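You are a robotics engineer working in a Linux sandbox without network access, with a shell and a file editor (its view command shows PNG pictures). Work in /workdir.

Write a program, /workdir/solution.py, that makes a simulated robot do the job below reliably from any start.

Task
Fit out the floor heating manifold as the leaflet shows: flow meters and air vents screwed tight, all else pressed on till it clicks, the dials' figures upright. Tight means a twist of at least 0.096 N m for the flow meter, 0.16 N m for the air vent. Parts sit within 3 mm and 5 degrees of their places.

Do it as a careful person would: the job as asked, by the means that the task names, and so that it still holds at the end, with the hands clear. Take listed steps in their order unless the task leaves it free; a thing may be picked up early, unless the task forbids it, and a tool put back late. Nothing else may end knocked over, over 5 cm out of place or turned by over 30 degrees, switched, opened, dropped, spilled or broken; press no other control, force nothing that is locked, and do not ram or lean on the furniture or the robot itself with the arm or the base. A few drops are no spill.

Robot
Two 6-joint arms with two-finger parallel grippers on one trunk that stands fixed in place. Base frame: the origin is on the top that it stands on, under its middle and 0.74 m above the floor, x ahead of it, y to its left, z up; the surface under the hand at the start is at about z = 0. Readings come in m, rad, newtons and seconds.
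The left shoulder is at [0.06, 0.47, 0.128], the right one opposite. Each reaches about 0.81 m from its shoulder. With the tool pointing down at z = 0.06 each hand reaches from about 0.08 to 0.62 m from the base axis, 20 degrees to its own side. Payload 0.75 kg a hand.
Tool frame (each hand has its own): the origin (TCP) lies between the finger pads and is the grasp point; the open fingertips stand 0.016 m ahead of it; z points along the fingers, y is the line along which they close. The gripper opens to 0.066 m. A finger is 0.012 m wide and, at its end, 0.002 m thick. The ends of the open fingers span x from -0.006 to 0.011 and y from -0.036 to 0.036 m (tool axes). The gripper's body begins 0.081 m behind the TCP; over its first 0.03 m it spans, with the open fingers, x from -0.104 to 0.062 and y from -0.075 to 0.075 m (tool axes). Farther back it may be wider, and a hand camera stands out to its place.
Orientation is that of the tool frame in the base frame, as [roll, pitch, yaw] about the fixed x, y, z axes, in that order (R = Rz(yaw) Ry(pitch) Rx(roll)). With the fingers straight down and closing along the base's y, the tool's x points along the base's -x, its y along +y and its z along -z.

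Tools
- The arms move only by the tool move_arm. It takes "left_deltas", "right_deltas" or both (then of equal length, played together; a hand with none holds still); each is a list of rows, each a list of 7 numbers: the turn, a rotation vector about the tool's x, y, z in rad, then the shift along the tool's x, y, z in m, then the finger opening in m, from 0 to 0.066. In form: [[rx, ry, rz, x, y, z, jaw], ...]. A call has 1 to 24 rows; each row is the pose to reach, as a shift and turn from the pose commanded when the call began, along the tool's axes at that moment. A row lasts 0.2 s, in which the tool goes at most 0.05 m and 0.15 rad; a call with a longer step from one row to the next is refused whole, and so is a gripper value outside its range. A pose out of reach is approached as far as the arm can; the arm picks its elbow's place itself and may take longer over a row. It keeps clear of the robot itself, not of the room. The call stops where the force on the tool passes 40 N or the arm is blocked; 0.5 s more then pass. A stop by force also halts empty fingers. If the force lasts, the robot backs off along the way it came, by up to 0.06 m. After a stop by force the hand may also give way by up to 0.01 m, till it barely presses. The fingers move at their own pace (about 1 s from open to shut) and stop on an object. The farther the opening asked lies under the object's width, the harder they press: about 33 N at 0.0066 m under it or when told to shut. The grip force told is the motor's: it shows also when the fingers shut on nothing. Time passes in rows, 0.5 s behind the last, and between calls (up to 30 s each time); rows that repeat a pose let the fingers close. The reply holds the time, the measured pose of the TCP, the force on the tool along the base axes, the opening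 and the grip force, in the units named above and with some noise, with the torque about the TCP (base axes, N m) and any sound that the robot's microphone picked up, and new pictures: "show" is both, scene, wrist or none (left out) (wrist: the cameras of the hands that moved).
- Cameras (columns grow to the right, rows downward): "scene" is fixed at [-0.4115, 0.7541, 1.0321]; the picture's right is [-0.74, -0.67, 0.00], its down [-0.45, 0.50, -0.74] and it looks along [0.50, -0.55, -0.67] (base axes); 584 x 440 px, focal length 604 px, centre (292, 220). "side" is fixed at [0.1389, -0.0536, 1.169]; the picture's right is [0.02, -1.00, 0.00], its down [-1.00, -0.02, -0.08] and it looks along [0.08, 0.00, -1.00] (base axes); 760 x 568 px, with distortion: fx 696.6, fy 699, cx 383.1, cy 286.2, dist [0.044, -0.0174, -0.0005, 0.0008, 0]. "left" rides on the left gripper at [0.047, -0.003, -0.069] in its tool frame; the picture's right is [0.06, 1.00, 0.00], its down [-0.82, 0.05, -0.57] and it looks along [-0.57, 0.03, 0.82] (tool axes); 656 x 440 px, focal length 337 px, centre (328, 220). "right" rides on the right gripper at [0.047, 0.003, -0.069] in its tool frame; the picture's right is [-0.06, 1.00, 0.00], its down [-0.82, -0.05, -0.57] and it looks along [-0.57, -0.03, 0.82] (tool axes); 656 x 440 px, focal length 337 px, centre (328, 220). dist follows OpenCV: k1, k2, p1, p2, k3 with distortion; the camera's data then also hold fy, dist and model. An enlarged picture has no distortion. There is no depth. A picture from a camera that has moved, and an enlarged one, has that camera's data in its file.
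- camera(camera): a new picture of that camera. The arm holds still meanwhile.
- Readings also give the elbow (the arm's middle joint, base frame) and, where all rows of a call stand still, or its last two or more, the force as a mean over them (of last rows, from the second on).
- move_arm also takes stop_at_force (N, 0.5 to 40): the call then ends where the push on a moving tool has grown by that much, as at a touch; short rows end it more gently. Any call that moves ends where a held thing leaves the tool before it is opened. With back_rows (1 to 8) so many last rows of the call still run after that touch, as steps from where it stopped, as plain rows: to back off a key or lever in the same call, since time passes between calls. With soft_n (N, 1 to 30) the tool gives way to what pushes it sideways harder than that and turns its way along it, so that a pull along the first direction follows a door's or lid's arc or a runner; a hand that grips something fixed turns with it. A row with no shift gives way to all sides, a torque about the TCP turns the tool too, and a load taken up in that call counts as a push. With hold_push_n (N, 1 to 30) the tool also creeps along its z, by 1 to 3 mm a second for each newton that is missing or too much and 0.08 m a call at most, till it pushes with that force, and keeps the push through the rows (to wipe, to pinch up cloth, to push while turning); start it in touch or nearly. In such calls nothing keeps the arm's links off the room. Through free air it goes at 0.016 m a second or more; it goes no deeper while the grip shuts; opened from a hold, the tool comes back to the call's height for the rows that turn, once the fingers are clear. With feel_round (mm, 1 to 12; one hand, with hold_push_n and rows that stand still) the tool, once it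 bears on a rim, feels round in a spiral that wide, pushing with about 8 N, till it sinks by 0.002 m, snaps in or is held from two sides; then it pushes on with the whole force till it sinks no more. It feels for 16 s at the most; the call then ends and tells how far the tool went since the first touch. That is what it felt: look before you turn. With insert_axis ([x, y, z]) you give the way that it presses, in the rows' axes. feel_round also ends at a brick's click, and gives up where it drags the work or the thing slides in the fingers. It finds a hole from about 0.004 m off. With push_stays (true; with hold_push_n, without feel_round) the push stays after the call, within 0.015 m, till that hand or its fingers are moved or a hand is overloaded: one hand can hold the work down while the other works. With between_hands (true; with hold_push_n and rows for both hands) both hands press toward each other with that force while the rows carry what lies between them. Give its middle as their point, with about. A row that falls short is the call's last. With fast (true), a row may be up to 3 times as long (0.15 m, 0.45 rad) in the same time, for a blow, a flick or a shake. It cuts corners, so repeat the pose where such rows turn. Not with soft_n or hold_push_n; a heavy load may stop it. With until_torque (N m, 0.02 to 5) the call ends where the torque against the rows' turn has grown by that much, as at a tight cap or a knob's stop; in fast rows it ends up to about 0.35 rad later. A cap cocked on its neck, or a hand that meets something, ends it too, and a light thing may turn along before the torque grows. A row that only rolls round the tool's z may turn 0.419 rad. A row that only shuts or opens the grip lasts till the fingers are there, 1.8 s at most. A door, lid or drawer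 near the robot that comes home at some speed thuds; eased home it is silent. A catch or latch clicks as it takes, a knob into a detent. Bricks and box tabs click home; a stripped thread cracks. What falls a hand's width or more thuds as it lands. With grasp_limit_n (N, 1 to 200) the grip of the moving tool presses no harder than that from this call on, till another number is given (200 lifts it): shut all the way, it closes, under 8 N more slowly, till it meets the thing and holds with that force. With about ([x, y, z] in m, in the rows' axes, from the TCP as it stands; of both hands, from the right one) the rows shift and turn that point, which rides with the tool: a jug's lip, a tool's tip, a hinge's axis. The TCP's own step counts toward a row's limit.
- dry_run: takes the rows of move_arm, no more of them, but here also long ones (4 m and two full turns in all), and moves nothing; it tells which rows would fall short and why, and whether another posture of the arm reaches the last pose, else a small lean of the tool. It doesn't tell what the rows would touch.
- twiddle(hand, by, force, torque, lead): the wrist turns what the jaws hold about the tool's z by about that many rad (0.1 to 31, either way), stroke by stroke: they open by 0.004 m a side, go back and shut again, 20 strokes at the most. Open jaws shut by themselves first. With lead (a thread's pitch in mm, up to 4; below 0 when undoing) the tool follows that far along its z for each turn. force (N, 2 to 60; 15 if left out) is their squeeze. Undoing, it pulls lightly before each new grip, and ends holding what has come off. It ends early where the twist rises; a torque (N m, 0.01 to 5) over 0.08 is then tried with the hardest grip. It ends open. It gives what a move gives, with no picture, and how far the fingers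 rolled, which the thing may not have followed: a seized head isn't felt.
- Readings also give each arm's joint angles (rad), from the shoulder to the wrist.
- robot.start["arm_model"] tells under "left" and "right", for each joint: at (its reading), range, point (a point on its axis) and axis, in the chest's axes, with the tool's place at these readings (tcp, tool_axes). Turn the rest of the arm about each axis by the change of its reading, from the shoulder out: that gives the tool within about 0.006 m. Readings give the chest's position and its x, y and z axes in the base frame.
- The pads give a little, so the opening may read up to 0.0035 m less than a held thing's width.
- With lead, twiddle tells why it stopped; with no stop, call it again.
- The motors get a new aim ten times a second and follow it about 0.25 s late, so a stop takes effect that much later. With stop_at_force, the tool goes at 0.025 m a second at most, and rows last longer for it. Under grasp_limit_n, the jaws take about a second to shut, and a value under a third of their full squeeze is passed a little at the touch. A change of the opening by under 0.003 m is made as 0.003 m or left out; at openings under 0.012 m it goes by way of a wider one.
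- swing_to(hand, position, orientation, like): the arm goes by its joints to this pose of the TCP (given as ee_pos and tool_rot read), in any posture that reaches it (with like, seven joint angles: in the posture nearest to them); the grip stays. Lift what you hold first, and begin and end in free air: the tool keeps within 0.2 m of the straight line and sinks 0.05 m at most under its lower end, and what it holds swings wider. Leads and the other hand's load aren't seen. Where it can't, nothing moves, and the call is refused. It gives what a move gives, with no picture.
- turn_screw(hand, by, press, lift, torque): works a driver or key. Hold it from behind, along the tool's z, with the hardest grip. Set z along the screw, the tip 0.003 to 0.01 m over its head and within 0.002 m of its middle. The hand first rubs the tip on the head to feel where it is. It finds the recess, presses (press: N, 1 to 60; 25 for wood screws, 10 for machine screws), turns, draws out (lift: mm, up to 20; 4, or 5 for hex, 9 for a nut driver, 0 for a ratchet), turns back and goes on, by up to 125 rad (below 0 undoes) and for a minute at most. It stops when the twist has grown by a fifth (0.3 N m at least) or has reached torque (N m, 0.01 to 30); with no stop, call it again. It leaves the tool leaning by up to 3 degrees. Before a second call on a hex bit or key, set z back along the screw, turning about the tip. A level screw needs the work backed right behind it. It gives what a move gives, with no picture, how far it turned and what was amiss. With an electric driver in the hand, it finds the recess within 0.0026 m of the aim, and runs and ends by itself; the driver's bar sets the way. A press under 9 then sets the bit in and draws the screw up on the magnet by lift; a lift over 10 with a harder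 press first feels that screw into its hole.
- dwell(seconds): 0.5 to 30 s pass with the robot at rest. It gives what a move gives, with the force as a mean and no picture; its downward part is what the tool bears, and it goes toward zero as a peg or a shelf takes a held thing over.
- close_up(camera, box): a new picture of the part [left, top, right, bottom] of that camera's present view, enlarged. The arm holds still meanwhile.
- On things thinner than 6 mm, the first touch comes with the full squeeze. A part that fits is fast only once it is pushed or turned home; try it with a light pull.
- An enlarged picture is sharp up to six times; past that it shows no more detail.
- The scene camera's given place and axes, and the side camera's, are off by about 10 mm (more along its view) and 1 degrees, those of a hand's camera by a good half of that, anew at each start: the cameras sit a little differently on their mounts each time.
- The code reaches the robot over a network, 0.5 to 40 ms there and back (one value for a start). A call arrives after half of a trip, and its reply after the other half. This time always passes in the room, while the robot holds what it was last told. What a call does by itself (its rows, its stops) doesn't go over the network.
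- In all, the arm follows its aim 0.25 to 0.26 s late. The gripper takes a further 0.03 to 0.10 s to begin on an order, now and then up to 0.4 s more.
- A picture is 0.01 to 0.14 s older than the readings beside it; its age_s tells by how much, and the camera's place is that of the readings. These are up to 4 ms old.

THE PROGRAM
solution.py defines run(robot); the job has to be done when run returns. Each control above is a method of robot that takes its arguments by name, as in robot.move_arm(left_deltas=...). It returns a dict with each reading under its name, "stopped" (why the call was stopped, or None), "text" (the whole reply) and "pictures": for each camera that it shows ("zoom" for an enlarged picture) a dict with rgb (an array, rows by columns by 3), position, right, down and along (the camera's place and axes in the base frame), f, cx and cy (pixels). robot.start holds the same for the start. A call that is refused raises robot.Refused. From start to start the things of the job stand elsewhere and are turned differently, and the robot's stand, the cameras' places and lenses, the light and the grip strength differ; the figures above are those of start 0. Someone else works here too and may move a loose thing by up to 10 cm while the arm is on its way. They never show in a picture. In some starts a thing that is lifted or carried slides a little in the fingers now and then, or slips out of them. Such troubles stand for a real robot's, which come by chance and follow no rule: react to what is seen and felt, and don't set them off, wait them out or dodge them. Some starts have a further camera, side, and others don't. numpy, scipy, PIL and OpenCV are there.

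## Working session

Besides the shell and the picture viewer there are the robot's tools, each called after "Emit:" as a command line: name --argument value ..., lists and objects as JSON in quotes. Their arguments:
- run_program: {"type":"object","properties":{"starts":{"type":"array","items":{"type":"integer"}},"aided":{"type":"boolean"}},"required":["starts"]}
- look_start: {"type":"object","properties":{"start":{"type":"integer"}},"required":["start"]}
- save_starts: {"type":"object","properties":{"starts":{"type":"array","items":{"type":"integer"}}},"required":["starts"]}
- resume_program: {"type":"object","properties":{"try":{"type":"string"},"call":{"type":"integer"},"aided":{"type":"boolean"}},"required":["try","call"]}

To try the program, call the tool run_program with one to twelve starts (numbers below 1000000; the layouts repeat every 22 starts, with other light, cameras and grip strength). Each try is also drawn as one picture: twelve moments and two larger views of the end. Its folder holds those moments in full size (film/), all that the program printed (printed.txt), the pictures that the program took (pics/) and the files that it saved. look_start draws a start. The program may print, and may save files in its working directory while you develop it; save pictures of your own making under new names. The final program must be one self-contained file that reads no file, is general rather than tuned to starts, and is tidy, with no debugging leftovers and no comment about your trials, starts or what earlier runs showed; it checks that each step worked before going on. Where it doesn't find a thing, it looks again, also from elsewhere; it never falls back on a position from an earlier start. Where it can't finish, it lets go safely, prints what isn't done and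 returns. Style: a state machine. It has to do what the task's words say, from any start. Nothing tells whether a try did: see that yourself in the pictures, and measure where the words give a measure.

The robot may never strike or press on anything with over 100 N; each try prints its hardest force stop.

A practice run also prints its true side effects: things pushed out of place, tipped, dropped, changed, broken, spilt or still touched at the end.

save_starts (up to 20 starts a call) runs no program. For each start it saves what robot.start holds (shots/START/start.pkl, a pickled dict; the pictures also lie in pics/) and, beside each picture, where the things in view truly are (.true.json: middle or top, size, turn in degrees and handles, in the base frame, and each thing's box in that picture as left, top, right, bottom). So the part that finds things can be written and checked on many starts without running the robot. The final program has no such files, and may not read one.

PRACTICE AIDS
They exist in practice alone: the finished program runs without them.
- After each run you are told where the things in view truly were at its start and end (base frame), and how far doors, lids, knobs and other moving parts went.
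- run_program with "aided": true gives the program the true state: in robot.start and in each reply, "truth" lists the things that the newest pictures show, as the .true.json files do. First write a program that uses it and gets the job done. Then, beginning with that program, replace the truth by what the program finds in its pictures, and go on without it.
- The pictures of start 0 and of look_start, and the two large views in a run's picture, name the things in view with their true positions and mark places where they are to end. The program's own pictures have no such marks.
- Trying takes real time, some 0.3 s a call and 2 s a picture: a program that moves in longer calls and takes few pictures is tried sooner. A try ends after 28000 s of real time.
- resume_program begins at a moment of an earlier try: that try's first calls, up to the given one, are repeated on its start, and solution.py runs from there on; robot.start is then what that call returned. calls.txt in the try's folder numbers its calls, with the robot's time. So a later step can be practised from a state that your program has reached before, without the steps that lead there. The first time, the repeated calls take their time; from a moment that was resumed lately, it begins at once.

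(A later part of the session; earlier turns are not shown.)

```bash
cd /workdir && cat src/a_base.py src/b_shapes.py src/c_bench.py src/c_parts.py
```

```text
import collections
import contextlib
import dataclasses
import enum
import functools
import itertools
import math
import re
from dataclasses import dataclass

import cv2
import numpy as np
from scipy.spatial.transform import Rotation

cv2.setNumThreads(1)

MM = 0.001
DEG, TURN = np.pi / 180, 2 * np.pi
X, Y, Z = np.eye(3)


# ---------------------------------------------------------------- geometry

def norm(v):
    return np.linalg.norm(v, axis=-1)


def unit(v):
    return v / np.maximum(norm(v), 1e-12)[..., None]


def turn(vector):
    return cv2.Rodrigues(np.asarray(vector, float))[0]


def about_y(angle):
    c, s = math.cos(angle), math.sin(angle)
    return np.array([[c, 0, s], [0, 1, 0], [-s, 0, c]])


def about_z(angle):
    c, s = math.cos(angle), math.sin(angle)
    return np.array([[c, -s, 0], [s, c, 0], [0, 0, 1]])


def turn_vector(matrix):
    return Rotation.from_matrix(matrix).as_rotvec()


def angle_between(a, b):
    return np.arccos(np.clip(unit(a) @ unit(b), -1, 1))


def turn_onto(a, b):
    """The shortest turn that takes direction a to direction b."""
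    axis = np.cross(a, b)
    if norm(axis) < 1e-9:
        axis = np.cross(a, X if abs(a[0]) < 0.9 else Y)
    return turn(unit(axis) * angle_between(a, b))


def heading(angle):
    return np.array([np.cos(angle), np.sin(angle), 0.0])


def wrap(angle):
    return (angle + np.pi) % (2 * np.pi) - np.pi


class Pose:
    """A rigid transform. pose @ pose chains two, pose(points) maps points."""

    def __init__(self, p=(0, 0, 0), R=None):
        self.p = np.array(p, float)
        self.R = np.eye(3) if R is None else R

    def __matmul__(self, other):
        return Pose(self(other.p), self.R @ other.R)

    def __call__(self, points):
        return np.asarray(points) @ self.R.T + self.p

    @property
    def inv(self):
        return Pose(-self.p @ self.R, self.R.T)

    @property
    def axis(self):
        return self.R[:, 2]

    def shifted(self, shift):
        return Pose(self.p + shift, self.R)

    def turned(self, vector, pivot):
        R = turn(vector)
        return Pose(pivot + R @ (self.p - pivot), R @ self.R)

    def moved_to(self, other):
        """The other pose's place and axis, with as little turn about that axis as can be."""
        return Pose(other.p, turn_onto(self.axis, other.axis) @ self.R)

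    def twisted(self, twist, pivot):
        return self.turned(twist[:3], pivot).shifted(twist[3:])

    def twist_to(self, other):
        return np.r_[turn_vector(other.R @ self.R.T), other.p - self.p]

    def toward(self, other, share):
        return self.twisted(self.twist_to(other) * share, self.p)


# ---------------------------------------------------------------- shapes and their edges

# For each material, a mix of red, green and blue that rises where the material ends.
# An edge between two materials is read in the mix of the one listed first.
MIXES = {
    "dark": (1.0, 0.0, -0.6),
    "red": (-0.2, 1.0, 0.0),
    "blue": (1.0, 0.0, -0.3),
    "brass": (-0.22, 0.0, 1.0),
    "white": (0.5, 0.0, -1.0),
    "wood": (-0.8, 0.0, 0.8),
    "bright": (-0.5, -0.5, 0.0),
}
MATERIALS = list(MIXES)
MIX = np.array(list(MIXES.values()), np.float32)
DOT_SPACING = 3 * MM


@dataclass
class Edges:
    """Points on edges, each with its direction, the way out of its material and that material."""
    point: np.ndarray
    along: np.ndarray
    out: np.ndarray
    material: np.ndarray

    def __len__(self):
        return len(self.point)

    def __getitem__(self, keep):
        return Edges(self.point[keep], self.along[keep], self.out[keep], self.material[keep])

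    def placed(self, pose):
        return Edges(pose(self.point), self.along @ pose.R.T, self.out @ pose.R.T, self.material)

    @staticmethod
    def of(point, along, out, material):
        point, along, out = np.broadcast_arrays(point, along, out)
        return Edges(point, along, out, np.full(len(point), MATERIALS.index(material)))

    @staticmethod
    def join(pieces):
        if not pieces:
            return Edges.of(np.zeros((0, 3)), X, Y, "dark")
        return Edges(*(np.concatenate([getattr(piece, name) for piece in pieces])
                       for name in ("point", "along", "out", "material")))


class Lathe:
    """A turned shape round the z axis.

    The profile runs up the outside and down the inside. Each of its rows is
    radius and height in mm, and the material from there to the next row. A fourth
    entry names the mix in which to read an outline at that row, if not its material's.
    """

    def __init__(self, *profile, step=1.5 * MM):
        self.r, self.z = np.array([row[:2] for row in profile], float).T * MM
        self.skin = [row[2] for row in profile[:-1]]
        self.outline = [row[3] if len(row) > 3 else None for row in profile]
        self.run = unit(np.c_[np.diff(self.r), np.diff(self.z)])
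        self.normal = np.c_[self.run[:, 1], -self.run[:, 0]]
        self.radius, self.bottom, self.top = self.r.max(), self.z.min(), self.z.max()
        self.middle, self.step = (self.bottom + self.top) / 2 * Z, step
        self.closed = profile[0][:2] == profile[-1][:2]
        self.hull = np.array([r * heading(k * np.pi / 6) + z * Z for k in range(12) for r, z in zip(self.r, self.z)])

    def dots(self):
        """Points spread evenly over the surface, their normals and their materials."""
        lengths = np.hypot(np.diff(self.r), np.diff(self.z))
        dots = []
        for band, length in enumerate(lengths):
            count = int(np.pi * (self.r[band] + self.r[band + 1]) * length / DOT_SPACING ** 2)
            for k in range(count):
                radial, run = heading(2.4 * k), (0.1 + 0.8 * (k + 0.5) / count) * length * self.run[band]
                dots.append(((self.r[band] + run[0]) * radial + (self.z[band] + run[1]) * Z,
                             self.normal[band, 0] * radial + self.normal[band, 1] * Z, MATERIALS.index(self.skin[band])))
        return [np.array(column) for column in zip(*dots)]

    def seen_dots(self, pose, eye, every=1):
        """The dots that an eye sees, their materials and how squarely each of them faces it."""
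        (points, normals, materials), eye = (column[::every] for column in self.dots), pose.inv(eye)
        facing = (unit(eye - points) * normals).sum(1)
        keep = facing > 0.25
        keep[keep] = ~self.covers(points[keep], eye)
        return pose(points[keep]), materials[keep], facing[keep]

    def covers(self, points, eye):
        """Whether the shape lies between each point and the eye."""
        ray = unit(eye - points)[:, None, :]
        start = points[:, None, :]
        r0, z0, dr, dz = self.r[:-1], self.z[:-1], np.diff(self.r), np.diff(self.z) + 1e-6
        slope = dr / dz
        level, rise = r0 + slope * (start[..., 2] - z0), slope * ray[..., 2]
        a = (ray[..., :2] ** 2).sum(-1) - rise ** 2 + 1e-12
        b = (ray[..., :2] * start[..., :2]).sum(-1) - level * rise
        square = b * b - a * ((start[..., :2] ** 2).sum(-1) - level ** 2)
        root = np.sqrt(np.maximum(square, 0))
        hit = np.zeros(a.shape, bool)
        for reach in ((root - b) / a, (-root - b) / a):
            share = (start[..., 2] + reach * ray[..., 2] - z0) / dz
            hit |= (square > 0) & (reach > 0.6 * MM) & (share >= 0) & (share <= 1)
        return hit.any(1)

    def rim(self, before, after, eye, step):
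        """The edge between two bands of the profile, where it is an outline or a change of material."""
        r, z = self.r[after], self.z[after]
        angles = np.linspace(0, 2 * np.pi, max(10, int(2 * np.pi * r / step)), endpoint=False)
        radial = np.c_[np.cos(angles), np.sin(angles), 0 * angles]
        point, along = r * radial + z * Z, np.cross(Z, radial)
        bands = (before, after)
        normals = [self.normal[k, 0] * radial + self.normal[k, 1] * Z for k in bands]
        facing = [((eye - point) * n).sum(1) > 0 for n in normals]
        skins = [self.skin[k] for k in bands]
        found = []
        if self.normal[before] @ self.run[after] < 0:
            for k in (0, 1):
                if skins[k]:
                    outline = Edges.of(point, along, normals[0] + normals[1], self.outline[after] or skins[k])
                    found.append(outline[facing[k] & ~facing[1 - k]])
        if skins[0] != skins[1]:
            k = min((0, 1), key=lambda i: MATERIALS.index(skins[i]) if skins[i] else len(MATERIALS))
            out = (self.run[bands[k], 0] * radial + self.run[bands[k], 1] * Z) * (1 - 2 * k)
            found.append(Edges.of(point, along, out, skins[k])[facing[0] & facing[1]])
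        return found

    def flanks(self, band, eye, step):
        """The two lines along which the eye's rays graze a band of the profile."""
        nr, nz = self.normal[band]
        length = np.hypot(np.diff(self.r)[band], np.diff(self.z)[band])
        if nr < 0.05 or length < 1.5 * MM or not self.skin[band]:
            return []
        cosine = (nr * self.r[band] + nz * (self.z[band] - eye[2])) / (nr * norm(eye[:2]) + 1e-9)
        if abs(cosine) >= 1:
            return []
        count = int(np.ceil(length / step))
        distance = ((np.arange(count) + 0.5) / count * length)[:, None]
        found = []
        for side in (-1, 1):
            radial = heading(np.arctan2(eye[1], eye[0]) + side * np.arccos(cosine))
            along = self.run[band, 0] * radial + self.run[band, 1] * Z
            start = self.r[band] * radial + self.z[band] * Z
            found.append(Edges.of(start + distance * along, along, nr * radial + nz * Z, self.skin[band]))
        return found

    def edges(self, pose, eye, step=None):
        """The edges that an eye sees of the shape at this pose."""
        eye, step = pose.inv(eye), step or self.step
        found = []
        for band in range(len(self.skin)):
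            if band or self.closed:
                found += self.rim(band - 1, band, eye, step)
            found += self.flanks(band, eye, step)
        found = Edges.join(found)
        lifted = found.point + 0.1 * MM * unit(found.out)
        return found[~self.covers(lifted, eye)].placed(pose)


def box(x0, x1, y0, y1, z0, z1):
    """A solid from sizes in mm: the pose of its middle, its half sizes, and whether it is round."""
    low, high = np.array([x0, y0, z0]) * MM, np.array([x1, y1, z1]) * MM
    return Pose((low + high) / 2), (high - low) / 2, False


def post(x, y, radius, z0, z1):
    return *box(x - radius, x + radius, y - radius, y + radius, z0, z1)[:2], True


def placed(solids, pose):
    return [(pose @ middle, half, is_round) for middle, half, is_round in solids]


class Solids:
    """Boxes and cylinders, to test lines of sight and clearances against."""

    def __init__(self, solids):
        self.middle = np.array([solid[0].p for solid in solids])[:, None]
        self.axes = np.array([solid[0].R for solid in solids])
        self.half = np.array([solid[1] for solid in solids])[:, None]
        self.round = np.array([solid[2] for solid in solids])[:, None]

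    def hulls(self):
        """For each solid, points whose convex hull it is."""
        corners = np.array([(x, y, z) for x in (-1, 1) for y in (-1, 1) for z in (-1, 1)])
        rims = np.array([heading(k * np.pi / 6) + z * Z for k in range(12) for z in (-1, 1)])
        return [(rims if is_round else corners) * half @ axes.T + middle
                for middle, axes, half, is_round in zip(self.middle, self.axes, self.half, self.round)]

    def covers(self, points, eye):
        """Whether a solid lies between each point and the eye."""
        ray = unit(eye - points)
        start, ray = (points + 1.5 * MM * ray - self.middle) @ self.axes, ray @ self.axes + 1e-9
        near, far = (-self.half - start) / ray, (self.half - start) / ray
        enter, leave = np.minimum(near, far).max(2), np.maximum(near, far).min(2)
        a, b = (ray[..., :2] ** 2).sum(2), (ray[..., :2] * start[..., :2]).sum(2)
        square = b * b - a * ((start[..., :2] ** 2).sum(2) - (self.half[..., 0] - 0.4 * MM) ** 2)
        root = np.sqrt(np.maximum(square, 0))
        enter = np.where(self.round, np.maximum(enter, (-root - b) / a), enter)
        leave = np.where(self.round, np.minimum(leave, (root - b) / a), leave)
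        return ((leave > np.maximum(enter, 0)) & (enter < norm(eye - points))).any(0)

    def gaps(self, points, chosen=slice(None)):
        x, y, z = np.abs((points - self.middle[chosen]) @ self.axes[chosen]).transpose(2, 0, 1)
        half, is_round = self.half[chosen], self.round[chosen]
        x, y = np.where(is_round, np.sqrt(x * x + y * y), x), np.where(is_round, 0, y)
        x, y, z = x - half[..., 0], y - half[..., 1], z - half[..., 2]
        outside = np.sqrt(np.maximum(x, 0) ** 2 + np.maximum(y, 0) ** 2 + np.maximum(z, 0) ** 2)
        return outside + np.minimum(np.maximum(np.maximum(x, y), z), 0)

    def clearance(self, points, radii, enough):
        """The least gap between these balls and the solids, or enough if it is more than that."""
        middle = points.mean(0)
        near = self.gaps(middle[None])[:, 0] < (norm(points - middle) + radii).max() + enough
        return (self.gaps(points, near) - radii).min(initial=enough)


def rectangle_edges(centre, u, v, material, step):
    """The border of the rectangle with this centre and these half sides."""
    pieces = []
    for along, out in ((u, v), (u, -v), (v, u), (v, -u)):
        count = max(2, int(2 * norm(along) / step))
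        share = (np.arange(count)[:, None] + 0.5) / count * 2 - 1
        pieces.append(Edges.of(centre + out + share * along, unit(along), unit(out), material))
    return Edges.join(pieces)


# ---------------------------------------------------------------- the manifold and its block
# In mm from the middle of the manifold's board at table height, x ahead and y to the left.

BOARD_TOP, BOARD_HALF = 17.4, (95, 195)
BLOCK_TOP, BLOCK_X, BLOCK_Y = 22.4, (-105, 155), (237.6, 354)
BLOCK_HOLES = [(-80 + 70 * i, y, radius) for y, radii in ((260, (8.5,) * 4), (332, (7.5, 7.5, 4.5, 4.5)))
               for i, radius in enumerate(radii)]
CIRCUITS_Y, POCKET_Y, VENT_Y = (75, 25, -25, -75), 138, -135
FLOW_X, RETURN_X = 50, -50
BARS = ((FLOW_X, 85.4, "red"), (RETURN_X, 70.4, "blue"))  # x, height of the middle, colour
PORT_TOP, VALVE_SHOULDER, VALVE_TOP = 112.4, 98, 108.4
POCKET_RISE, VENT_RISE = 35.8, 27  # over the middle of their bar


def socket(radius, bottom, top, bore, footed=False):
    foot = [(radius + 1, bottom, None)] * footed
    return Lathe(*foot, (radius, bottom, "brass"), (radius, top - 1, "brass"), (radius - 1, top, "brass"),
                 (bore + 1, top, "brass", "bright"), (bore, top - 1, "dark", "bright"), (bore, top - 9, None),
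                 step=2.5 * MM)


def bench_shapes():
    port = socket(17, 101.6, PORT_TOP, 8.3, footed=True)
    valve = Lathe((20, 86.1, None), (18.7, 86.1, "brass"), (18.7, VALVE_SHOULDER, "brass"),
                  (14.8, VALVE_SHOULDER, "brass"), (14.8, VALVE_TOP - 1.2, "brass"), (13.6, VALVE_TOP, "brass"),
                  (0, VALVE_TOP, None), step=2.5 * MM)
    shapes = [(shape, Pose([x * MM, y * MM, 0]))
              for y in CIRCUITS_Y for shape, x in ((port, FLOW_X), (valve, RETURN_X))]
    for x, level, colour in BARS:
        cap = Lathe((15.2, 171, colour), (15.2, 181.3, colour), (0, 181.3, None), step=2.5 * MM)
        shapes += [(socket(8.6, level + 18, level + POCKET_RISE, 4.4), Pose([x * MM, POCKET_Y * MM, 0])),
                   (socket(13.2, level + 17, level + VENT_RISE, 7.3), Pose([x * MM, VENT_Y * MM, 0])),
                   (cap, Pose([x * MM, 0, level * MM], turn(-X * np.pi / 2)))]
    for x, y, radius in BLOCK_HOLES:
        hole = Lathe((radius + 1, BLOCK_TOP, "wood"), (radius, BLOCK_TOP, "dark", "bright"),
                     (radius, BLOCK_TOP - 5, None), step=2.5 * MM)
        shapes.append((hole, Pose([x * MM, y * MM, 0])))
    return shapes


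def bench_solids():
    boxes = [(-BOARD_HALF[0], BOARD_HALF[0], -BOARD_HALF[1], BOARD_HALF[1], -20, BOARD_TOP),
             (*BLOCK_X, *BLOCK_Y, -20, BLOCK_TOP),
             *((-84, 84, y - 10, y + 10, 0, BOARD_TOP + 2) for y in (-100, 100))]
    posts = [post for y in CIRCUITS_Y for post in ((FLOW_X, y, 17, 101, PORT_TOP - 1),
                                                   (RETURN_X, y, 18.7, 86, VALVE_SHOULDER),
                                                   (RETURN_X, y, 14.8, VALVE_SHOULDER, VALVE_TOP - 1))]
    for x, level, _ in BARS:
        boxes += [(x - 15.5, x + 15.5, -112, 112, level - 16, level + 15.5),
                  (x - 17, x + 17, 112, 169, level - 18, level + 17),
                  (x - 12, x + 12, 169, 180.5, level - 12, level + 12),
                  (x - 16, x + 16, -161, -112, level - 17, level + 16),
                  (x - 11, x + 11, -86, 86, level - 40, level - 16)]
        boxes += [(x - 12, x + 12, y - 8, y + 8, 0, level - 16) for y in (-100, 100)]
        posts += [(x, POCKET_Y, 8.6, level, level + POCKET_RISE - 1), (x, VENT_Y, 13.2, level, level + VENT_RISE - 1)]
    return [box(*sizes) for sizes in boxes] + [post(*sizes) for sizes in posts]


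BENCH_SHAPES, BENCH_SOLIDS = bench_shapes(), bench_solids()
BENCH = Solids(BENCH_SOLIDS)
BENCH_CAPS = [place(shape.hull) for shape, place in BENCH_SHAPES if shape.skin[0] in ("red", "blue")]


def bench_edges(eye):
    """The edges of manifold, board and block that face an eye."""
    pieces = [shape.edges(place, eye) for shape, place in BENCH_SHAPES]
    pieces.append(rectangle_edges(BOARD_TOP * MM * Z, BOARD_HALF[0] * MM * X, BOARD_HALF[1] * MM * Y, "bright", 8 * MM))
    block = rectangle_edges(np.array([np.mean(BLOCK_X), np.mean(BLOCK_Y), BLOCK_TOP]) * MM,
                            np.ptp(BLOCK_X) / 2 * MM * X, np.ptp(BLOCK_Y) / 2 * MM * Y, "wood", 8 * MM)
    pieces.append(block[((eye - block.point) * block.out).sum(1) < 0])
    for x, level, colour in BARS:
        if eye[0] < (x - 36) * MM:
            label = np.array([x - 16.3, 0, level]) * MM
            pieces.append(rectangle_edges(label, 25 * MM * Y, 6.2 * MM * Z, colour, 3 * MM))
    return Edges.join(pieces)


# The leaflet is an A3 sheet that leans back. Its frame has its origin under the middle of its lower edge.
LEAFLET_HALF = np.array([210, 148.5]) * MM
LEAFLET_SHEET = Pose(R=turn(30 * DEG * Y)) @ Pose(LEAFLET_HALF[1] * Z)
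LEAFLET_SOLIDS = placed([box(-4, 10, -215, 215, -152, 153)], LEAFLET_SHEET) + [box(30, 150, -215, 215, 0, 50)]
LEAFLET_BORDER = rectangle_edges(np.zeros(3), LEAFLET_HALF[0] * Y, LEAFLET_HALF[1] * Z, "bright", 16 * MM).placed(LEAFLET_SHEET)

# In the robot's frame: the wall, the mast and the feet of the arms.
ROOM_SOLIDS = [box(755, 900, -1500, 1500, 0, 1000), post(0, 0, 50, 0, 70),
               *placed([post(0, 0, 32, 0, 900)], Pose(0.06 * Z, turn(-30 * DEG * Y))),
               *(solid for y in (-470, 470) for solid in (post(60, y, 105, 0, 22), post(60, y, 62, 0, 180),
                                                          box(-160, 0, y - 60, y + 60, 0, 110)))]
# The robot lets no hand into these zones round its own body, going by the joints' readings.
KEEP_OUT = Solids([*placed([post(0, 0, 66, 0, 900)], Pose(0.06 * Z, turn(-30 * DEG * Y))),
                   *(post(x, foot + y, 71, -40, 84) for foot in (-470, 470)
                     for x, y in ((99, 26), (99, 0), (99, -26), (72, 26), (72, -26), (45, 39), (45, -39)))])


# ---------------------------------------------------------------- the loose parts

DOWN = np.diag([-1.0, 1.0, -1.0])
JAW_OPEN, PLAY = 66 * MM, 8 * MM


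@dataclass(eq=False)
class Grip:
    pose: Pose  # of the tool in the part's frame
    width: float

    @property
    def opening(self):
        return min(self.width + PLAY, JAW_OPEN)

    def tool(self, pose, spin):
        return pose @ Pose(R=about_z(spin)) @ self.pose


@dataclass(eq=False)
class Kind:
    name: str
    shape: Lathe
    rests: tuple   # the tilts of its axis at which it can lie on a top, in degrees
    count: int
    body: tuple    # cylinders that hold it: radius, bottom and top in mm
    grips: list    # the best first
    rough: list    # further grips, only to get it out of a tight place
    two_way: bool = False  # whether it is the same upside down

    @property
    def width(self):
        return self.grips[0].width

    def at_rest(self, middle, tilt, bearing):
        """The part lying on the table at this tilt (degrees), with its middle over this point."""
        part = Part(self, Pose(R=about_z(bearing) @ about_y(tilt * DEG)))
        return Part(self, part.pose.shifted(np.r_[(middle - part.middle)[:2], -part.lowest]))


@dataclass(eq=False)
class Part:
    kind: Kind
    pose: Pose
    doubt: float = 0.0  # how far off the pose may be
    merit: float = 1.0  # how well it fitted the picture
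    read: bool = False  # for a dial: whether the pose's x is known to be the top of its figures

    @property
    def middle(self):
        return self.pose(self.kind.shape.middle)

    @property
    def tilt(self):
        return angle_between(self.pose.axis, Z)

    @property
    def lowest(self):
        shape = self.kind.shape
        return self.pose.p[2] + (shape.z * np.cos(self.tilt) - shape.r * np.sin(self.tilt)).min()

    @property
    def on_seat(self):
        return self.lowest > 0.07

    @property
    def propped(self):
        return np.abs(np.array(self.kind.rests) * DEG - self.tilt).min() > 0.5 * DEG

    @property
    def likelihood(self):
        """Parts seldom lie otherwise than in their first way, or elsewhere than on the table."""
        return 0.85 ** (int(abs(self.tilt - self.kind.rests[0] * DEG) > DEG) + int(self.lowest > 5 * MM))

    @property
    def solids(self):
        return placed([post(0, 0, *sizes) for sizes in self.kind.body], self.pose)


def grips(width, *rows, cants=(0,), offsets=(0,)):
    """Each row gives a height on the part's axis (mm), the tool's lean to either side about its
    closing line (degrees), and how far beyond the TCP that point lies between the fingers (mm).
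    A cant tilts the closing line itself (degrees), an offset shifts the tool along it (mm)."""
    return [Grip(Pose(height * MM * Z, DOWN @ turn(cant * DEG * X) @ about_y(side * lean * DEG))
                 @ Pose(np.array([-2, offset, -depth]) * MM), width * MM)
            for cant in cants for offset in offsets for height, lean, depth in rows
            for side in ((-1, 1) if lean % 180 else (1,))]


def rim_grips(width, top):
    """Shallow grips on the upper rim of a flat part."""
    return [grip for cant in (0, 10, -10, 20, -20) for lean in (0, 10, 22, 35, 48)
            for grip in grips(width, (top - 4.5 - width / 2 * math.sin(abs(cant) * DEG), lean, 16), cants=(cant,))]


END_TO_END = grips(62, (31, 0, 11), (31, 0, 13), cants=(90, -90))
FINGERTIPS = grips(0, (5, 0, 16), (6, 15, 16), (7.5, 35, 16), cants=(0, 15, -15))  # for pushing, over a point of the table


def dial(colour):
    shape = Lathe((0, 0, "brass"), (3, 0, "brass"), (4, 2.3, "brass"), (4, 19.7, colour), (18.3, 19.7, colour),
                  (20, 21.3, colour), (20, 35, colour), (17.9, 35, "white"), (0, 35, None))
    return Kind(f"{colour} dial", shape, (0, 52, 90, 180), 1, ((4, 0, 20), (20, 20, 35)),
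                grips(40, (28, 0, 6), (28, 15, 6), (28, 30, 6), (28, 45, 6), (28, 65, 6), (28, 135, 15), (28, 180, 12)),
                rim_grips(40, 35))


METER = Kind("flow meter",
             Lathe((0, 0, "brass"), (7.1, 0, "brass", "wood"), (7.8, 1, "brass"), (7.8, 10, "dark"), (11.8, 10, "dark"),
                   (11.8, 22, "dark"), (8, 26, "white"), (8, 60, "white"), (6.5, 62, "white"), (0, 62, None)),
             (95.5, 0), 4, ((8, 0, 9), (12, 9, 24), (8, 24, 62)),
             grips(16, (39, 60, 11), (39, 72, 10.5), (39, 50, 11.5), (39, 85, 9.5), (40, 40, 12), (39, 110, 10.5),
                   (42, 0, 5), (42, 25, 6)),
             grips(16, *itertools.product((36, 52), (90, 70, 110, 50, 130), (12,)), offsets=(0, 2.5, -2.5)) + END_TO_END)
VENT = Kind("air vent",
            Lathe((0, 0, "brass"), (6.2, 0, "brass", "wood"), (6.9, 1, "brass"), (6.9, 10, "brass"), (11, 10, "brass"),
                  (15, 18, "brass"), (15, 38, "brass"), (15.15, 50, "brass"), (13, 53, "brass"), (4.5, 53, "dark"),
                  (4.5, 62, "dark"), (0, 62, None)),
            (89.5, 0), 2, ((7, 0, 9), (15.3, 11, 53), (4.5, 53, 62)),
            grips(30, (34, 60, 7), (34, 72, 7), (34, 50, 7), (34, 85, 7), (35, 40, 7), (34, 60, 11), (34, 75, 11),
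                  (34, 110, 9), (35, 0, 5), (35, 25, 6)),
            grips(14, (1.5, 100, 11), (2, 115, 11), (2, 130, 11)) + END_TO_END
            + grips(9, (61, 80, 12), (60.5, 65, 12), (60, 50, 12), offsets=(0, 2.5, -2.5)))
COLLAR = Kind("locking collar",
              Lathe((12.7, 0, "red"), (16.2, 0, "red"), (16.2, 16, "red"), (12.7, 16, "red"), (12.7, 0, None)),
              (0, 90), 4, ((16.5, 0, 16),),
              grips(33, (3.2, 0, 16), (4.8, 15, 16), (6.2, 30, 16), (7, 42, 16), (8, 60, 10), (8, 90, 8)),
              rim_grips(33, 16), two_way=True)
RING = Kind("adapter ring",
            Lathe((15.4, 0, "dark"), (17.9, 0, "dark"), (17.9, 12, "dark"), (15.4, 12, "dark"), (15.4, 0, None)),
            (0, 90), 4, ((18, 0, 12),),
            grips(36, (3.2, 0, 16), (5, 15, 16), (6.5, 30, 16), (6, 50, 11), (6, 90, 8)),
            rim_grips(36, 12), two_way=True)
ACTUATOR = Kind("valve actuator",
                Lathe((0, 9, "white"), (18, 9, "white"), (18, 0, "white"), (22.1, 0, "white"), (22.1, 11, "dark"),
                      (22.1, 13, "white"), (22.1, 42, "white"), (17, 48, "white"), (10, 48, "blue"), (10, 50.5, "blue"),
                      (9, 51.5, "blue"), (0, 51.5, None)),
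                (0, 90, 180), 4, ((22, 0, 46), (12, 46, 52)),
                grips(44, (30, 0, 6), (30, 15, 6), (30, 30, 6), (30, 45, 6), (28, 62, 4), (26, 135, 6)),
                rim_grips(44, 40) + grips(44, *itertools.product((22,), (90, 70, 110, 160), (11,))))
DIALS = RED_DIAL, BLUE_DIAL = dial("red"), dial("blue")
KINDS = (METER, VENT, COLLAR, RING, ACTUATOR, RED_DIAL, BLUE_DIAL)
```

```bash
cd /workdir && cat src/d_view.py src/d_xfind.py
```

```text
# ---------------------------------------------------------------- pictures

@dataclass
class Fit:
    pose: Pose
    information: np.ndarray  # on a twist about the pivot, from the picture alone
    share: float             # of the edge points in view that were found
    count: int               # of the edge points in view

    @property
    def worth(self):
        return self.share * self.count ** 0.4


class View:
    """A picture, the pose of its camera (right, down, along) and the pixels that the hand hides."""

    def __init__(self, picture, camera):
        self.rgb = picture["rgb"]
        self.f, self.centre = picture["f"], np.array([picture["cx"], picture["cy"]]) - 0.5
        self.camera, self.anchored = camera, False
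        self.hidden = np.zeros(self.rgb.shape[:2], np.uint8)
        self.size = np.array(self.rgb.shape[1::-1])
        level = max(float(np.median(self.rgb[::8, ::8].max(2))), 60.0)
        self.smooth = cv2.GaussianBlur(self.rgb.astype(np.float32) / level, (0, 0), 0.7)

    def project(self, points):
        local = self.camera.inv(points)
        return local[..., :2] / np.maximum(local[..., 2:], 1e-3) * self.f + self.centre

    def rays(self, pixels):
        flat = (np.asarray(pixels, float) - self.centre) / self.f
        return np.concatenate([flat, np.ones_like(flat[..., :1])], -1) @ self.camera.R.T

    def on_level(self, pixels, height):
        rays = self.rays(pixels)
        return self.camera.p + rays * (height - self.camera.p[2]) / np.minimum(rays[..., 2:], -1e-3)

    def hide(self, points, margin=3):
        """Marks the hull of these points as hidden."""
        depth = self.camera.inv(points)[:, 2] - 0.02
        ahead, behind = depth > 0, depth <= 0
        if not ahead.any():
            return
        share = (depth[ahead, None] / (depth[ahead, None] - depth[behind]))[..., None]
        cuts = points[ahead, None] + share * (points[behind] - points[ahead, None])
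        hull = cv2.convexHull(self.project(np.r_[points[ahead], cuts.reshape(-1, 3)]).round().astype(np.int32))
        cv2.fillConvexPoly(self.hidden, hull, 1)
        cv2.polylines(self.hidden, [hull], True, 1, 2 * margin)

    def shows(self, pixels, border=2):
        inside = ((pixels >= border) & (pixels <= self.size - 1 - border)).all(-1)
        return inside & (self.at(self.hidden, pixels) == 0)

    def at(self, image, pixels):
        index = np.clip(np.rint(pixels), 0, self.size - 1).astype(int)
        return image[index[..., 1], index[..., 0]]

    def trace(self, edges):
        """The edge points in view, their pixels and their outward normals in the picture."""
        pixels = self.project(edges.point)
        keep = self.shows(pixels)
        edges, pixels = edges[keep], pixels[keep]
        along = unit(self.project(edges.point + 1e-4 * edges.along) - pixels)
        normals = np.c_[along[:, 1], -along[:, 0]]
        outward = ((self.project(edges.point + 1e-4 * edges.out) - pixels) * normals).sum(1)
        return edges, pixels, normals * np.where(outward < 0, -1, 1)[:, None]

    def crossings(self, pixels, normals, material, reach):
        """Offsets along each normal at which the material seems to end, and their strengths."""
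        offsets = np.arange(-reach - 2, reach + 3)
        sideways = np.c_[normals[:, 1], -normals[:, 0]]
        line = pixels[:, None] + offsets[None, :, None] * normals[:, None]
        values = 0
        for side in (-1.2, 0, 1.2):
            where = (line + side * sideways[:, None]).astype(np.float32)
            values = values + cv2.remap(self.smooth, where, None, cv2.INTER_LINEAR, borderMode=cv2.BORDER_REPLICATE)
        values = np.einsum("ijk,ik->ij", values, MIX[material]) / 3
        slope = (values[:, 2:] - values[:, :-2]) / 2
        left, middle, right = slope[:, :-2], slope[:, 1:-1], slope[:, 2:]
        peak = (middle > left) & (middle >= right) & (middle > 0.008) & self.shows(line[:, 2:-2], 1)
        fine = 0.5 * (left - right) / np.minimum(left - 2 * middle + right, -1e-9)
        strength = np.where(peak, middle ** 2 / (middle ** 2 + 0.03 ** 2), 0)
        best = np.argsort(-strength, 1)[:, :4]
        return np.take_along_axis(offsets[2:-2] + np.clip(fine, -1, 1), best, 1), np.take_along_axis(strength, best, 1)

    def fit(self, edges_at, pose, pivot, spread, reaches=(8, 3)):
        """Moves a model onto its edges in the picture.

        edges_at(pose) gives the model's edges. The columns of spread are the twists
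        about the pivot by which the pose may be off, one standard deviation each.
        """
        start, state = pose, np.zeros(spread.shape[1])
        for reach in reaches:
            edges, pixels, normals = self.trace(edges_at(pose))
            if len(edges) < 12:
                return Fit(pose, np.zeros((6, 6)), 0.0, len(edges))
            offsets, strengths = self.crossings(pixels, normals, edges.material, reach)
            local = self.camera.inv(edges.point)
            pull = np.c_[normals, -(normals * local[:, :2]).sum(1) / local[:, 2]] * (self.f / local[:, 2:])
            pull = pull @ self.camera.R.T
            slopes = np.c_[np.cross(edges.point - pivot - (spread @ state)[3:], pull), pull]
            rows, base = slopes @ spread, state
            for width in np.geomspace(reach * 0.6, max(0.8, reach * 0.15), 8):
                miss = offsets - (rows @ (state - base))[:, None]
                odds = strengths * np.exp(-0.5 * (miss / width) ** 2)
                odds = odds / (odds.sum(1, keepdims=True) + 0.15)
                weight, trust = odds.sum(1), 0.25 / width ** 2
                normal = trust * (rows.T * weight) @ rows + np.eye(len(state))
                state = state + np.linalg.solve(normal, trust * rows.T @ (odds * miss).sum(1) - state)
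            pose = start.twisted(spread @ state, pivot)
        found = (np.minimum(2 * strengths, 1) * (np.abs(miss) < 1.3)).max(1)
        return Fit(pose, trust * (slopes.T * weight) @ slopes, float(found.mean()), len(edges))

    def search(self, edges, reach, turns=(0,), scales=(1,), shrink=2, keep=3):
        """The best slides of a model across the picture, as (pixels before, pixels after) of its edge points."""
        edges, pixels, normals = self.trace(edges)
        if len(edges) < 12:
            return []
        pick = np.linspace(0, len(edges) - 1, min(len(edges), 250)).astype(int)
        edges, pixels, normals = edges[pick], pixels[pick], normals[pick]
        small = cv2.resize(self.smooth, None, fx=1 / shrink, fy=1 / shrink, interpolation=cv2.INTER_AREA)
        free = cv2.resize(self.hidden, small.shape[1::-1], interpolation=cv2.INTER_NEAREST) == 0
        span = int(np.ceil(reach / shrink))
        sectors = np.rint(np.arctan2(normals[:, 1], normals[:, 0]) / (np.pi / 6)).astype(int) % 12
        maps = {}
        for material in set(edges.material):
            mixed = small @ MIX[material]
            du, dv = (cv2.Sobel(mixed, cv2.CV_32F, *order, scale=1 / 8) for order in ((1, 0), (0, 1)))
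            for sector in set(sectors[edges.material == material]):
                c, s, _ = heading(sector * np.pi / 6)
                slope = np.maximum(c * du + s * dv - np.abs(c * dv - s * du), 0)
                value = np.where(free, slope / (slope + 0.03), 0.15).astype(np.float32)
                maps[material, sector] = np.pad(cv2.GaussianBlur(value, (0, 0), 1.0), span, constant_values=0.15)
        middle, results = pixels.mean(0), []
        for angle in turns:
            for scale in scales:
                moved = middle + scale * (pixels - middle) @ turn(angle * Z)[:2, :2].T
                cells = np.clip((moved + 0.5) // shrink, 0, np.array(small.shape[1::-1]) - 1).astype(int)
                total = sum(maps[m, s][v:v + 2 * span + 1, u:u + 2 * span + 1]
                            for m, s, (u, v) in zip(edges.material, sectors, cells))
                peaks = np.argwhere(total == cv2.dilate(total, np.ones((7, 7))))
                results += [(total[v, u], moved + (np.array([u, v]) - span) * shrink) for v, u in peaks]
        results.sort(key=lambda result: -result[0])
        chosen = []
        for _, after in results[:60]:
            if len(chosen) < keep and all(norm(after - other).mean() > 2.5 * shrink for other in chosen):
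                chosen.append(after)
        return [(edges.point, after) for after in chosen]

    def locate(self, edges_at, pose, pivot, spread, reach, **options):
        """Like fit, for a model that may be up to reach pixels off."""
        best = Fit(pose, np.zeros((6, 6)), 0.0, 0)
        for points, pixels in self.search(edges_at(pose), reach, **options):
            state = np.zeros(spread.shape[1])
            for _ in range(3):
                images = [self.project(Pose().twisted(spread @ (state + nudge), pivot)(points)).ravel()
                          for nudge in np.r_[[0 * state], 0.01 * np.eye(len(state))]]
                rows = (np.array(images[1:]) - images[0]).T / 0.01
                trust = 2.0 / len(points)
                state = state + np.linalg.solve(trust * rows.T @ rows + np.eye(len(state)),
                                                trust * rows.T @ (pixels.ravel() - images[0]) - state)
            shift = spread @ state
            result = self.fit(edges_at, pose.twisted(shift, pivot), pivot + shift[3:], spread, (10, 5, 3))
            best = max(best, result, key=lambda fit: fit.worth)
        return best


# ---------------------------------------------------------------- finding loose parts

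# For each material, the mean and the spread of red over green, blue over green and brightness,
# all as logarithms and against the colour of the table ("bright").
COLOURS = np.array([
    [(-0.03, 0.07, -1.10), (0.055, 0.07, 0.38)],
    [(0.80, -0.06, -0.90), (0.24, 0.12, 0.50)],
    [(-0.45, 0.50, -0.30), (0.18, 0.18, 0.45)],
    [(0.20, -0.65, -0.45), (0.12, 0.22, 0.50)],
    [(-0.03, 0.085, 0.15), (0.04, 0.035, 0.30)],
    [(0.08, -0.17, 0.15), (0.055, 0.08, 0.25)],
    [(0.00, -0.01, -0.10), (0.025, 0.025, 0.28)]], np.float32)
DARK, WHITE, WOOD, TABLE = map(MATERIALS.index, ("dark", "white", "wood", "bright"))
MIRRORED = 0.3  # how well the table's colour passes for a white side, which mirrors it
TOPS = ((0.0, None), (BOARD_TOP * MM, Solids(BENCH_SOLIDS[:1])), (BLOCK_TOP * MM, Solids(BENCH_SOLIDS[1:2])))


def well_seen(points, eye):
    distance = norm(points - eye)
    return (distance < 0.5) & (eye[2] - points[..., 2] > 0.5 * distance)


def best_of(parts):
    return max(filter(None, parts), key=lambda part: part.merit, default=None)


class Finder:
    """Finds loose parts in one view: by their colours first, and then by their edges."""

    def __init__(self, view, standing, on_table):
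        """standing: the solids that are no loose parts. on_table(points): whether they lie where parts can be."""
        self.view, self.eye, self.standing = view, view.camera.p, Solids(standing)
        hand = view.hidden.copy()
        for hull in self.standing.hulls()[2:] + BENCH_CAPS:
            view.hide(hull, 3)
        self.blocked = view.hidden > 0
        for hull in self.standing.hulls()[:2]:
            view.hide(hull, 1)
        bare, view.hidden = view.hidden == 0, hand
        pixels = np.stack(np.meshgrid(*map(np.arange, view.size)), -1)[::4, ::4]
        points = view.on_level(pixels, 0)
        ground = cv2.resize((on_table(points) & well_seen(points, self.eye)).astype(np.uint8), view.size) > 0
        smooth = cv2.GaussianBlur(view.rgb.astype(np.float32), (0, 0), 0.8)
        table = bare & ground if (bare & ground).sum() > 5000 else hand == 0
        logs = np.log((smooth + 8) / (np.median(smooth[table][::7], 0) + 8))
        colour = logs @ np.float32([[1, 0, 1 / 3], [-1, -1, 1 / 3], [0, 1, 1 / 3]])
        odds = np.array([(1 + (((colour - mean) / spread) ** 2).sum(2) / 6) ** -4.5 / spread.prod() ** 0.7
                         for mean, spread in COLOURS])
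        self.odds = odds / odds.sum(0)
        self.odds[DARK] += self.odds[WHITE] * np.clip(0.7 - 4 * colour[..., 2], 0, 1)  # gloss on black
        self.odds[WHITE] += MIRRORED * self.odds[TABLE]
        self.foreign = self.odds[WOOD] + self.odds[TABLE] < 0.3
        self.seeds = self.foreign & ground & ~self.blocked

    def edges_of(self, kind):
        def edges_at(pose):
            edges = kind.shape.edges(pose, self.eye)
            return edges[~self.standing.covers(edges.point, self.eye)]
        return edges_at

    def colour_match(self, part):
        """The share of the part that is in sight, and the share of that which has the part's colours."""
        points, materials, areas = part.kind.shape.seen_dots(part.pose, self.eye)
        pixels = self.view.project(points)
        seen = self.view.shows(pixels) & ~self.standing.covers(points, self.eye)
        odds = self.view.at(self.odds.transpose(1, 2, 0), pixels)[np.arange(len(points)), materials]
        return (areas * seen).sum() / (areas.sum() + 1e-9), (areas * seen * odds).sum() / ((areas * seen).sum() + 1e-9)

    def dropped(self, part, level):
        """The part slid along the line of sight till it lies on this level."""
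        ray = part.middle - self.eye
        return Part(part.kind, part.pose.shifted(ray * (level - part.lowest) / ray[2]))

    def refine(self, part, least_in_sight=0.35):
        """The part moved onto its edges, or None where it is not seen."""
        tips = part.propped or part.kind in DIALS and 0.1 < part.tilt < 1.2
        tipping = unit(np.cross(Z, part.pose.axis)) * tips
        spread = np.c_[np.diag([0.02, 0.02, 0.12, 4 * MM, 4 * MM, 1.5 * MM]), np.r_[0.1 * tipping, 0, 0, 0]]
        fit = self.view.fit(self.edges_of(part.kind), part.pose, part.middle, spread, (6, 6, 3) if tips else (6, 3))
        found = Part(part.kind, fit.pose)
        in_sight, match = self.colour_match(found)
        if in_sight < least_in_sight or match < 0.5 or fit.share < 0.45 or match + fit.share < 1.2:
            return None
        spin = part.pose.twist_to(fit.pose)[:3]
        pose = part.pose.turned(spin @ tipping * tipping, part.middle).turned(spin[2] * Z, part.middle)
        found = self.dropped(Part(part.kind, pose.shifted(found.middle - part.middle)), part.lowest)
        found.doubt = norm(found.middle - self.eye) ** 2 * 0.05 / in_sight ** 2
        if part.propped and part.kind not in DIALS and not -5 * MM < self.room_round(found) < 4 * MM:
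            return None
        found.merit = match * fit.share * in_sight ** 0.3 * found.likelihood
        return found

    def room_round(self, part):
        return self.standing.gaps(part.pose(part.kind.shape.dots[0][::3])).min()

    def again(self, part):
        """The part, if it is still about where it was."""
        reach = (10 * MM + part.doubt) * self.view.f / norm(part.middle - self.eye)
        found = [self.refine(part)]
        if not found[0] or found[0].merit < 0.6:
            for points, pixels in self.view.search(self.edges_of(part.kind)(part.pose), reach, keep=2):
                before, after = (self.view.on_level(where.mean(0), part.middle[2])
                                 for where in (self.view.project(points), pixels))
                found.append(self.refine(Part(part.kind, part.pose.shifted(after - before))))
        return best_of(found)

    def outline(self, part, margin):
        """The pixels that a part covers, and so many more round it."""
        corners = cv2.convexHull(self.view.project(part.pose(part.kind.shape.hull)).round().astype(np.int32))
        mask = cv2.fillConvexPoly(np.zeros(self.seeds.shape, np.uint8), corners, 1)
        return cv2.dilate(mask, np.ones((2 * margin + 1,) * 2)) > 0

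    def claim(self, part):
        """Takes the part's pixels out of the search."""
        self.blocked |= self.outline(part, 0)
        self.seeds &= ~self.outline(part, 3)

    def credible(self, part):
        """Whether a find is good enough. A short part on its side has to stand out, as it is like any stripe."""
        if part.kind in (METER, VENT) or part.tilt < 0.1:
            return part.merit > 0.42
        round_it = self.outline(part, 10) & ~self.outline(part, 3) & (self.view.hidden == 0)
        return part.merit * (1 - self.foreign[round_it].sum() / (round_it.sum() + 1)) > 0.42

    def guesses(self, seed, kinds):
        """The kinds and poses that best explain the colours round a pixel."""
        view, margin = self.view, 200
        evidence = np.where(self.blocked, 0, 1.7 * self.odds[:WOOD] - 0.7 + 0.5 * self.odds[WOOD])
        evidence = np.pad(evidence, ((0, 0), (margin, margin), (margin, margin)))
        steps = np.arange(-27, 28, 3) * MM
        shifts = np.array([(x, y, 0) for x in steps for y in steps if math.hypot(x, y) < 28 * MM])
        odds, guesses = self.odds[:WOOD, seed[1], seed[0]], []
        for kind in kinds:
            if odds[kind.shape.dots[2]].max() < 0.5 * odds.max():
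                continue
            for tilt in kind.rests:
                middle = view.on_level(seed, kind.at_rest(Z, tilt, 0).middle[2])
                slides = np.rint(view.project(middle + shifts) - view.project(middle)).astype(int)
                best = (0, kind, None)
                for bearing in np.arange(0, 180 if kind.two_way else 360, 18 if tilt % 180 else 360) * DEG:
                    pose = kind.at_rest(middle, tilt, bearing).pose
                    points, materials, areas = kind.shape.seen_dots(pose, self.eye, 2)
                    pixels = np.rint(view.project(points)).astype(int) + slides[:, None] + margin
                    pixels = np.clip(pixels, 0, view.size + 2 * margin - 1)
                    scores = evidence[materials, pixels[..., 1], pixels[..., 0]] @ areas
                    if scores.max() > best[0]:
                        best = (scores.max(), kind, pose.shifted(shifts[scores.argmax()]))
                guesses.append(best)
        guesses.sort(key=lambda guess: -guess[0])
        return [Part(kind, pose) for score, kind, pose in guesses[:4] if score > max(3, 0.55 * guesses[0][0])]

    def lies(self, part):
        """The ways for a part to lie that seem much the same to the camera: on any top, or propped on its edge."""
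        for level, top in TOPS:
            there = self.dropped(part, level)
            carried = top is None or top.gaps(there.middle[None] * (1, 1, 0)).min() < 0
            if carried and self.room_round(there) > -6 * MM:
                yield there
        if part.kind in (METER, VENT) and part.tilt > 1 and self.room_round(part) < -2 * MM:
            tipping = unit(np.cross(Z, part.pose.axis))
            for angle in np.outer(np.arange(8, 37, 4), (-1, 1)).ravel() * DEG:
                there = self.dropped(Part(part.kind, part.pose.turned(angle * tipping, part.middle)), 0)
                if self.room_round(there) > -2 * MM:
                    yield there
                    break

    def new_parts(self, kinds):
        """The parts of these kinds among the pixels not yet claimed."""
        parts, (count, patches) = [], cv2.connectedComponents(self.seeds.astype(np.uint8))
        promise = np.ones(count)
        for _ in range(24):
            thick = cv2.GaussianBlur(self.seeds.astype(np.float32), (0, 0), 3) * self.seeds
            if thick.max() < 0.4:
                break
            row, column = np.unravel_index((thick * (thick >= 0.4) * promise[patches]).argmax(), thick.shape)
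            seed = np.array([column, row])
            found = best_of(self.refine(there, 0.5) for guess in self.guesses(seed, kinds) for there in self.lies(guess))
            found = found if found and self.credible(found) else None
            if found:
                parts.append(found)
                self.claim(found)
            else:
                promise[patches[row, column]] *= 0.6
            radius = (4 if found else 14) * MM * self.view.f / norm(self.view.on_level(seed, 0.02) - self.eye)
            self.seeds &= cv2.circle(np.ones(thick.shape, np.uint8), seed.tolist(), int(radius) + 1, 0, -1) > 0
        return parts


def find_leaflet(views):
    """The leaflet's pose, as the one at which its border is most clearly brighter inside than outside."""
    def votes(poses):
        total = np.zeros(len(poses))
        sides = [np.array([pose(LEAFLET_BORDER.point + side * LEAFLET_BORDER.out) for pose in poses]) for side in (-gap, gap)]
        for view in views:
            hand = view.hidden.copy()
            for hull in BENCH.hulls():
                view.hide(hull, 2)
            inside, outside = (view.project(side) for side in sides)
            grey = cv2.GaussianBlur(view.smooth[..., 2], (0, 0), 1.0)
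            step = np.clip(view.at(grey, inside) - view.at(grey, outside), -0.12, 0.12) - 0.03
            total += (step * view.shows(inside) * view.shows(outside)).sum(1)
            view.hidden = hand
        return total

    best, span = np.array([0.24, 0, 0]), np.array([0.09, 0.1, 10 * DEG])
    for counts, gap in (((21, 23, 11), 7 * MM), ((9, 9, 9), 3 * MM)):
        grid = np.stack(np.meshgrid(*map(np.linspace, best - span, best + span, counts)), -1).reshape(-1, 3)
        scores = votes([Pose([x, y, 0], about_z(angle)) for x, y, angle in grid])
        best, span = grid[scores.argmax()], 2.4 * span / (np.array(counts) - 1)
    return Pose([*best[:2], 0], about_z(best[2]))


FACE_PIXEL, FACE_HALF = 0.25 * MM, 66


def dial_print():
    """The print on a dial's face: ticks, needle, figures and unit."""
    face = np.zeros((2 * FACE_HALF + 1,) * 2, np.uint8)

    def pixel(radius, degrees):
        return FACE_HALF + radius * MM / FACE_PIXEL * np.array([math.sin(degrees * DEG), -math.cos(degrees * DEG)])

    for degrees, inner, outer in [(degrees, 13.5, 15.8) for degrees in range(-120, 121, 15)] + [(-84, -2.5, 13.5)]:
        ends = (np.rint(16 * pixel(radius, degrees)).astype(int).tolist() for radius in (inner, outer))
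        cv2.line(face, *ends, 200, 1, cv2.LINE_AA, 4)
    for degrees, text in zip(range(-120, 181, 60), ("0", "20", "40", "60", "80", "C")):
        font = (cv2.FONT_HERSHEY_SIMPLEX, 0.8 if len(text) == 1 else 0.5)
        (width, height), _ = cv2.getTextSize(text, *font, 1)
        corner = np.rint(pixel(10.3, degrees) + (1 - width / 2, height / 2 - 1)).astype(int).tolist()
        cv2.putText(face, text, corner, *font, 255, 3 - len(text), cv2.LINE_AA)
    return cv2.GaussianBlur(face.astype(np.float32), (0, 0), 1.6)


DIAL_PRINT = dial_print()


def read_dial(view, pose):
    """A dial's pose, turned about its axis till its x is the top of its figures, or None if they are not clear."""
    steps = np.arange(FACE_HALF + 8, -FACE_HALF - 9, -1) * FACE_PIXEL
    pixels = view.project(pose(np.stack(np.meshgrid(steps, steps, RED_DIAL.shape.top, indexing="ij"), -1)[:, :, 0]))
    grey = np.log(cv2.remap(view.smooth[..., 1], pixels.astype(np.float32), None, cv2.INTER_LINEAR) + 0.02)
    ink = cv2.morphologyEx(grey, cv2.MORPH_BLACKHAT, cv2.getStructuringElement(cv2.MORPH_ELLIPSE, (9, 9)))
    ink *= view.shows(pixels) & (np.hypot(steps[:, None], steps) < 16.8 * MM)
    ink = cv2.GaussianBlur(np.minimum(ink, np.percentile(ink, 98)), (0, 0), 1.0)

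    def match(degrees):
        turned = cv2.warpAffine(DIAL_PRINT, cv2.getRotationMatrix2D((FACE_HALF,) * 2, degrees, 1), DIAL_PRINT.shape)
        return cv2.matchTemplate(ink, turned, cv2.TM_CCOEFF_NORMED).max()

    coarse = np.arange(0.0, 360, 3)
    scores = np.array([match(degrees) for degrees in coarse])
    best = coarse[scores.argmax()]
    rival = scores[np.abs(wrap((coarse - best) * DEG)) > 20 * DEG].max()
    if scores.max() < rival + 0.12:
        return None
    return pose @ Pose(R=about_z(max(best + np.arange(-2, 2.1, 0.25), key=match) * DEG))
```

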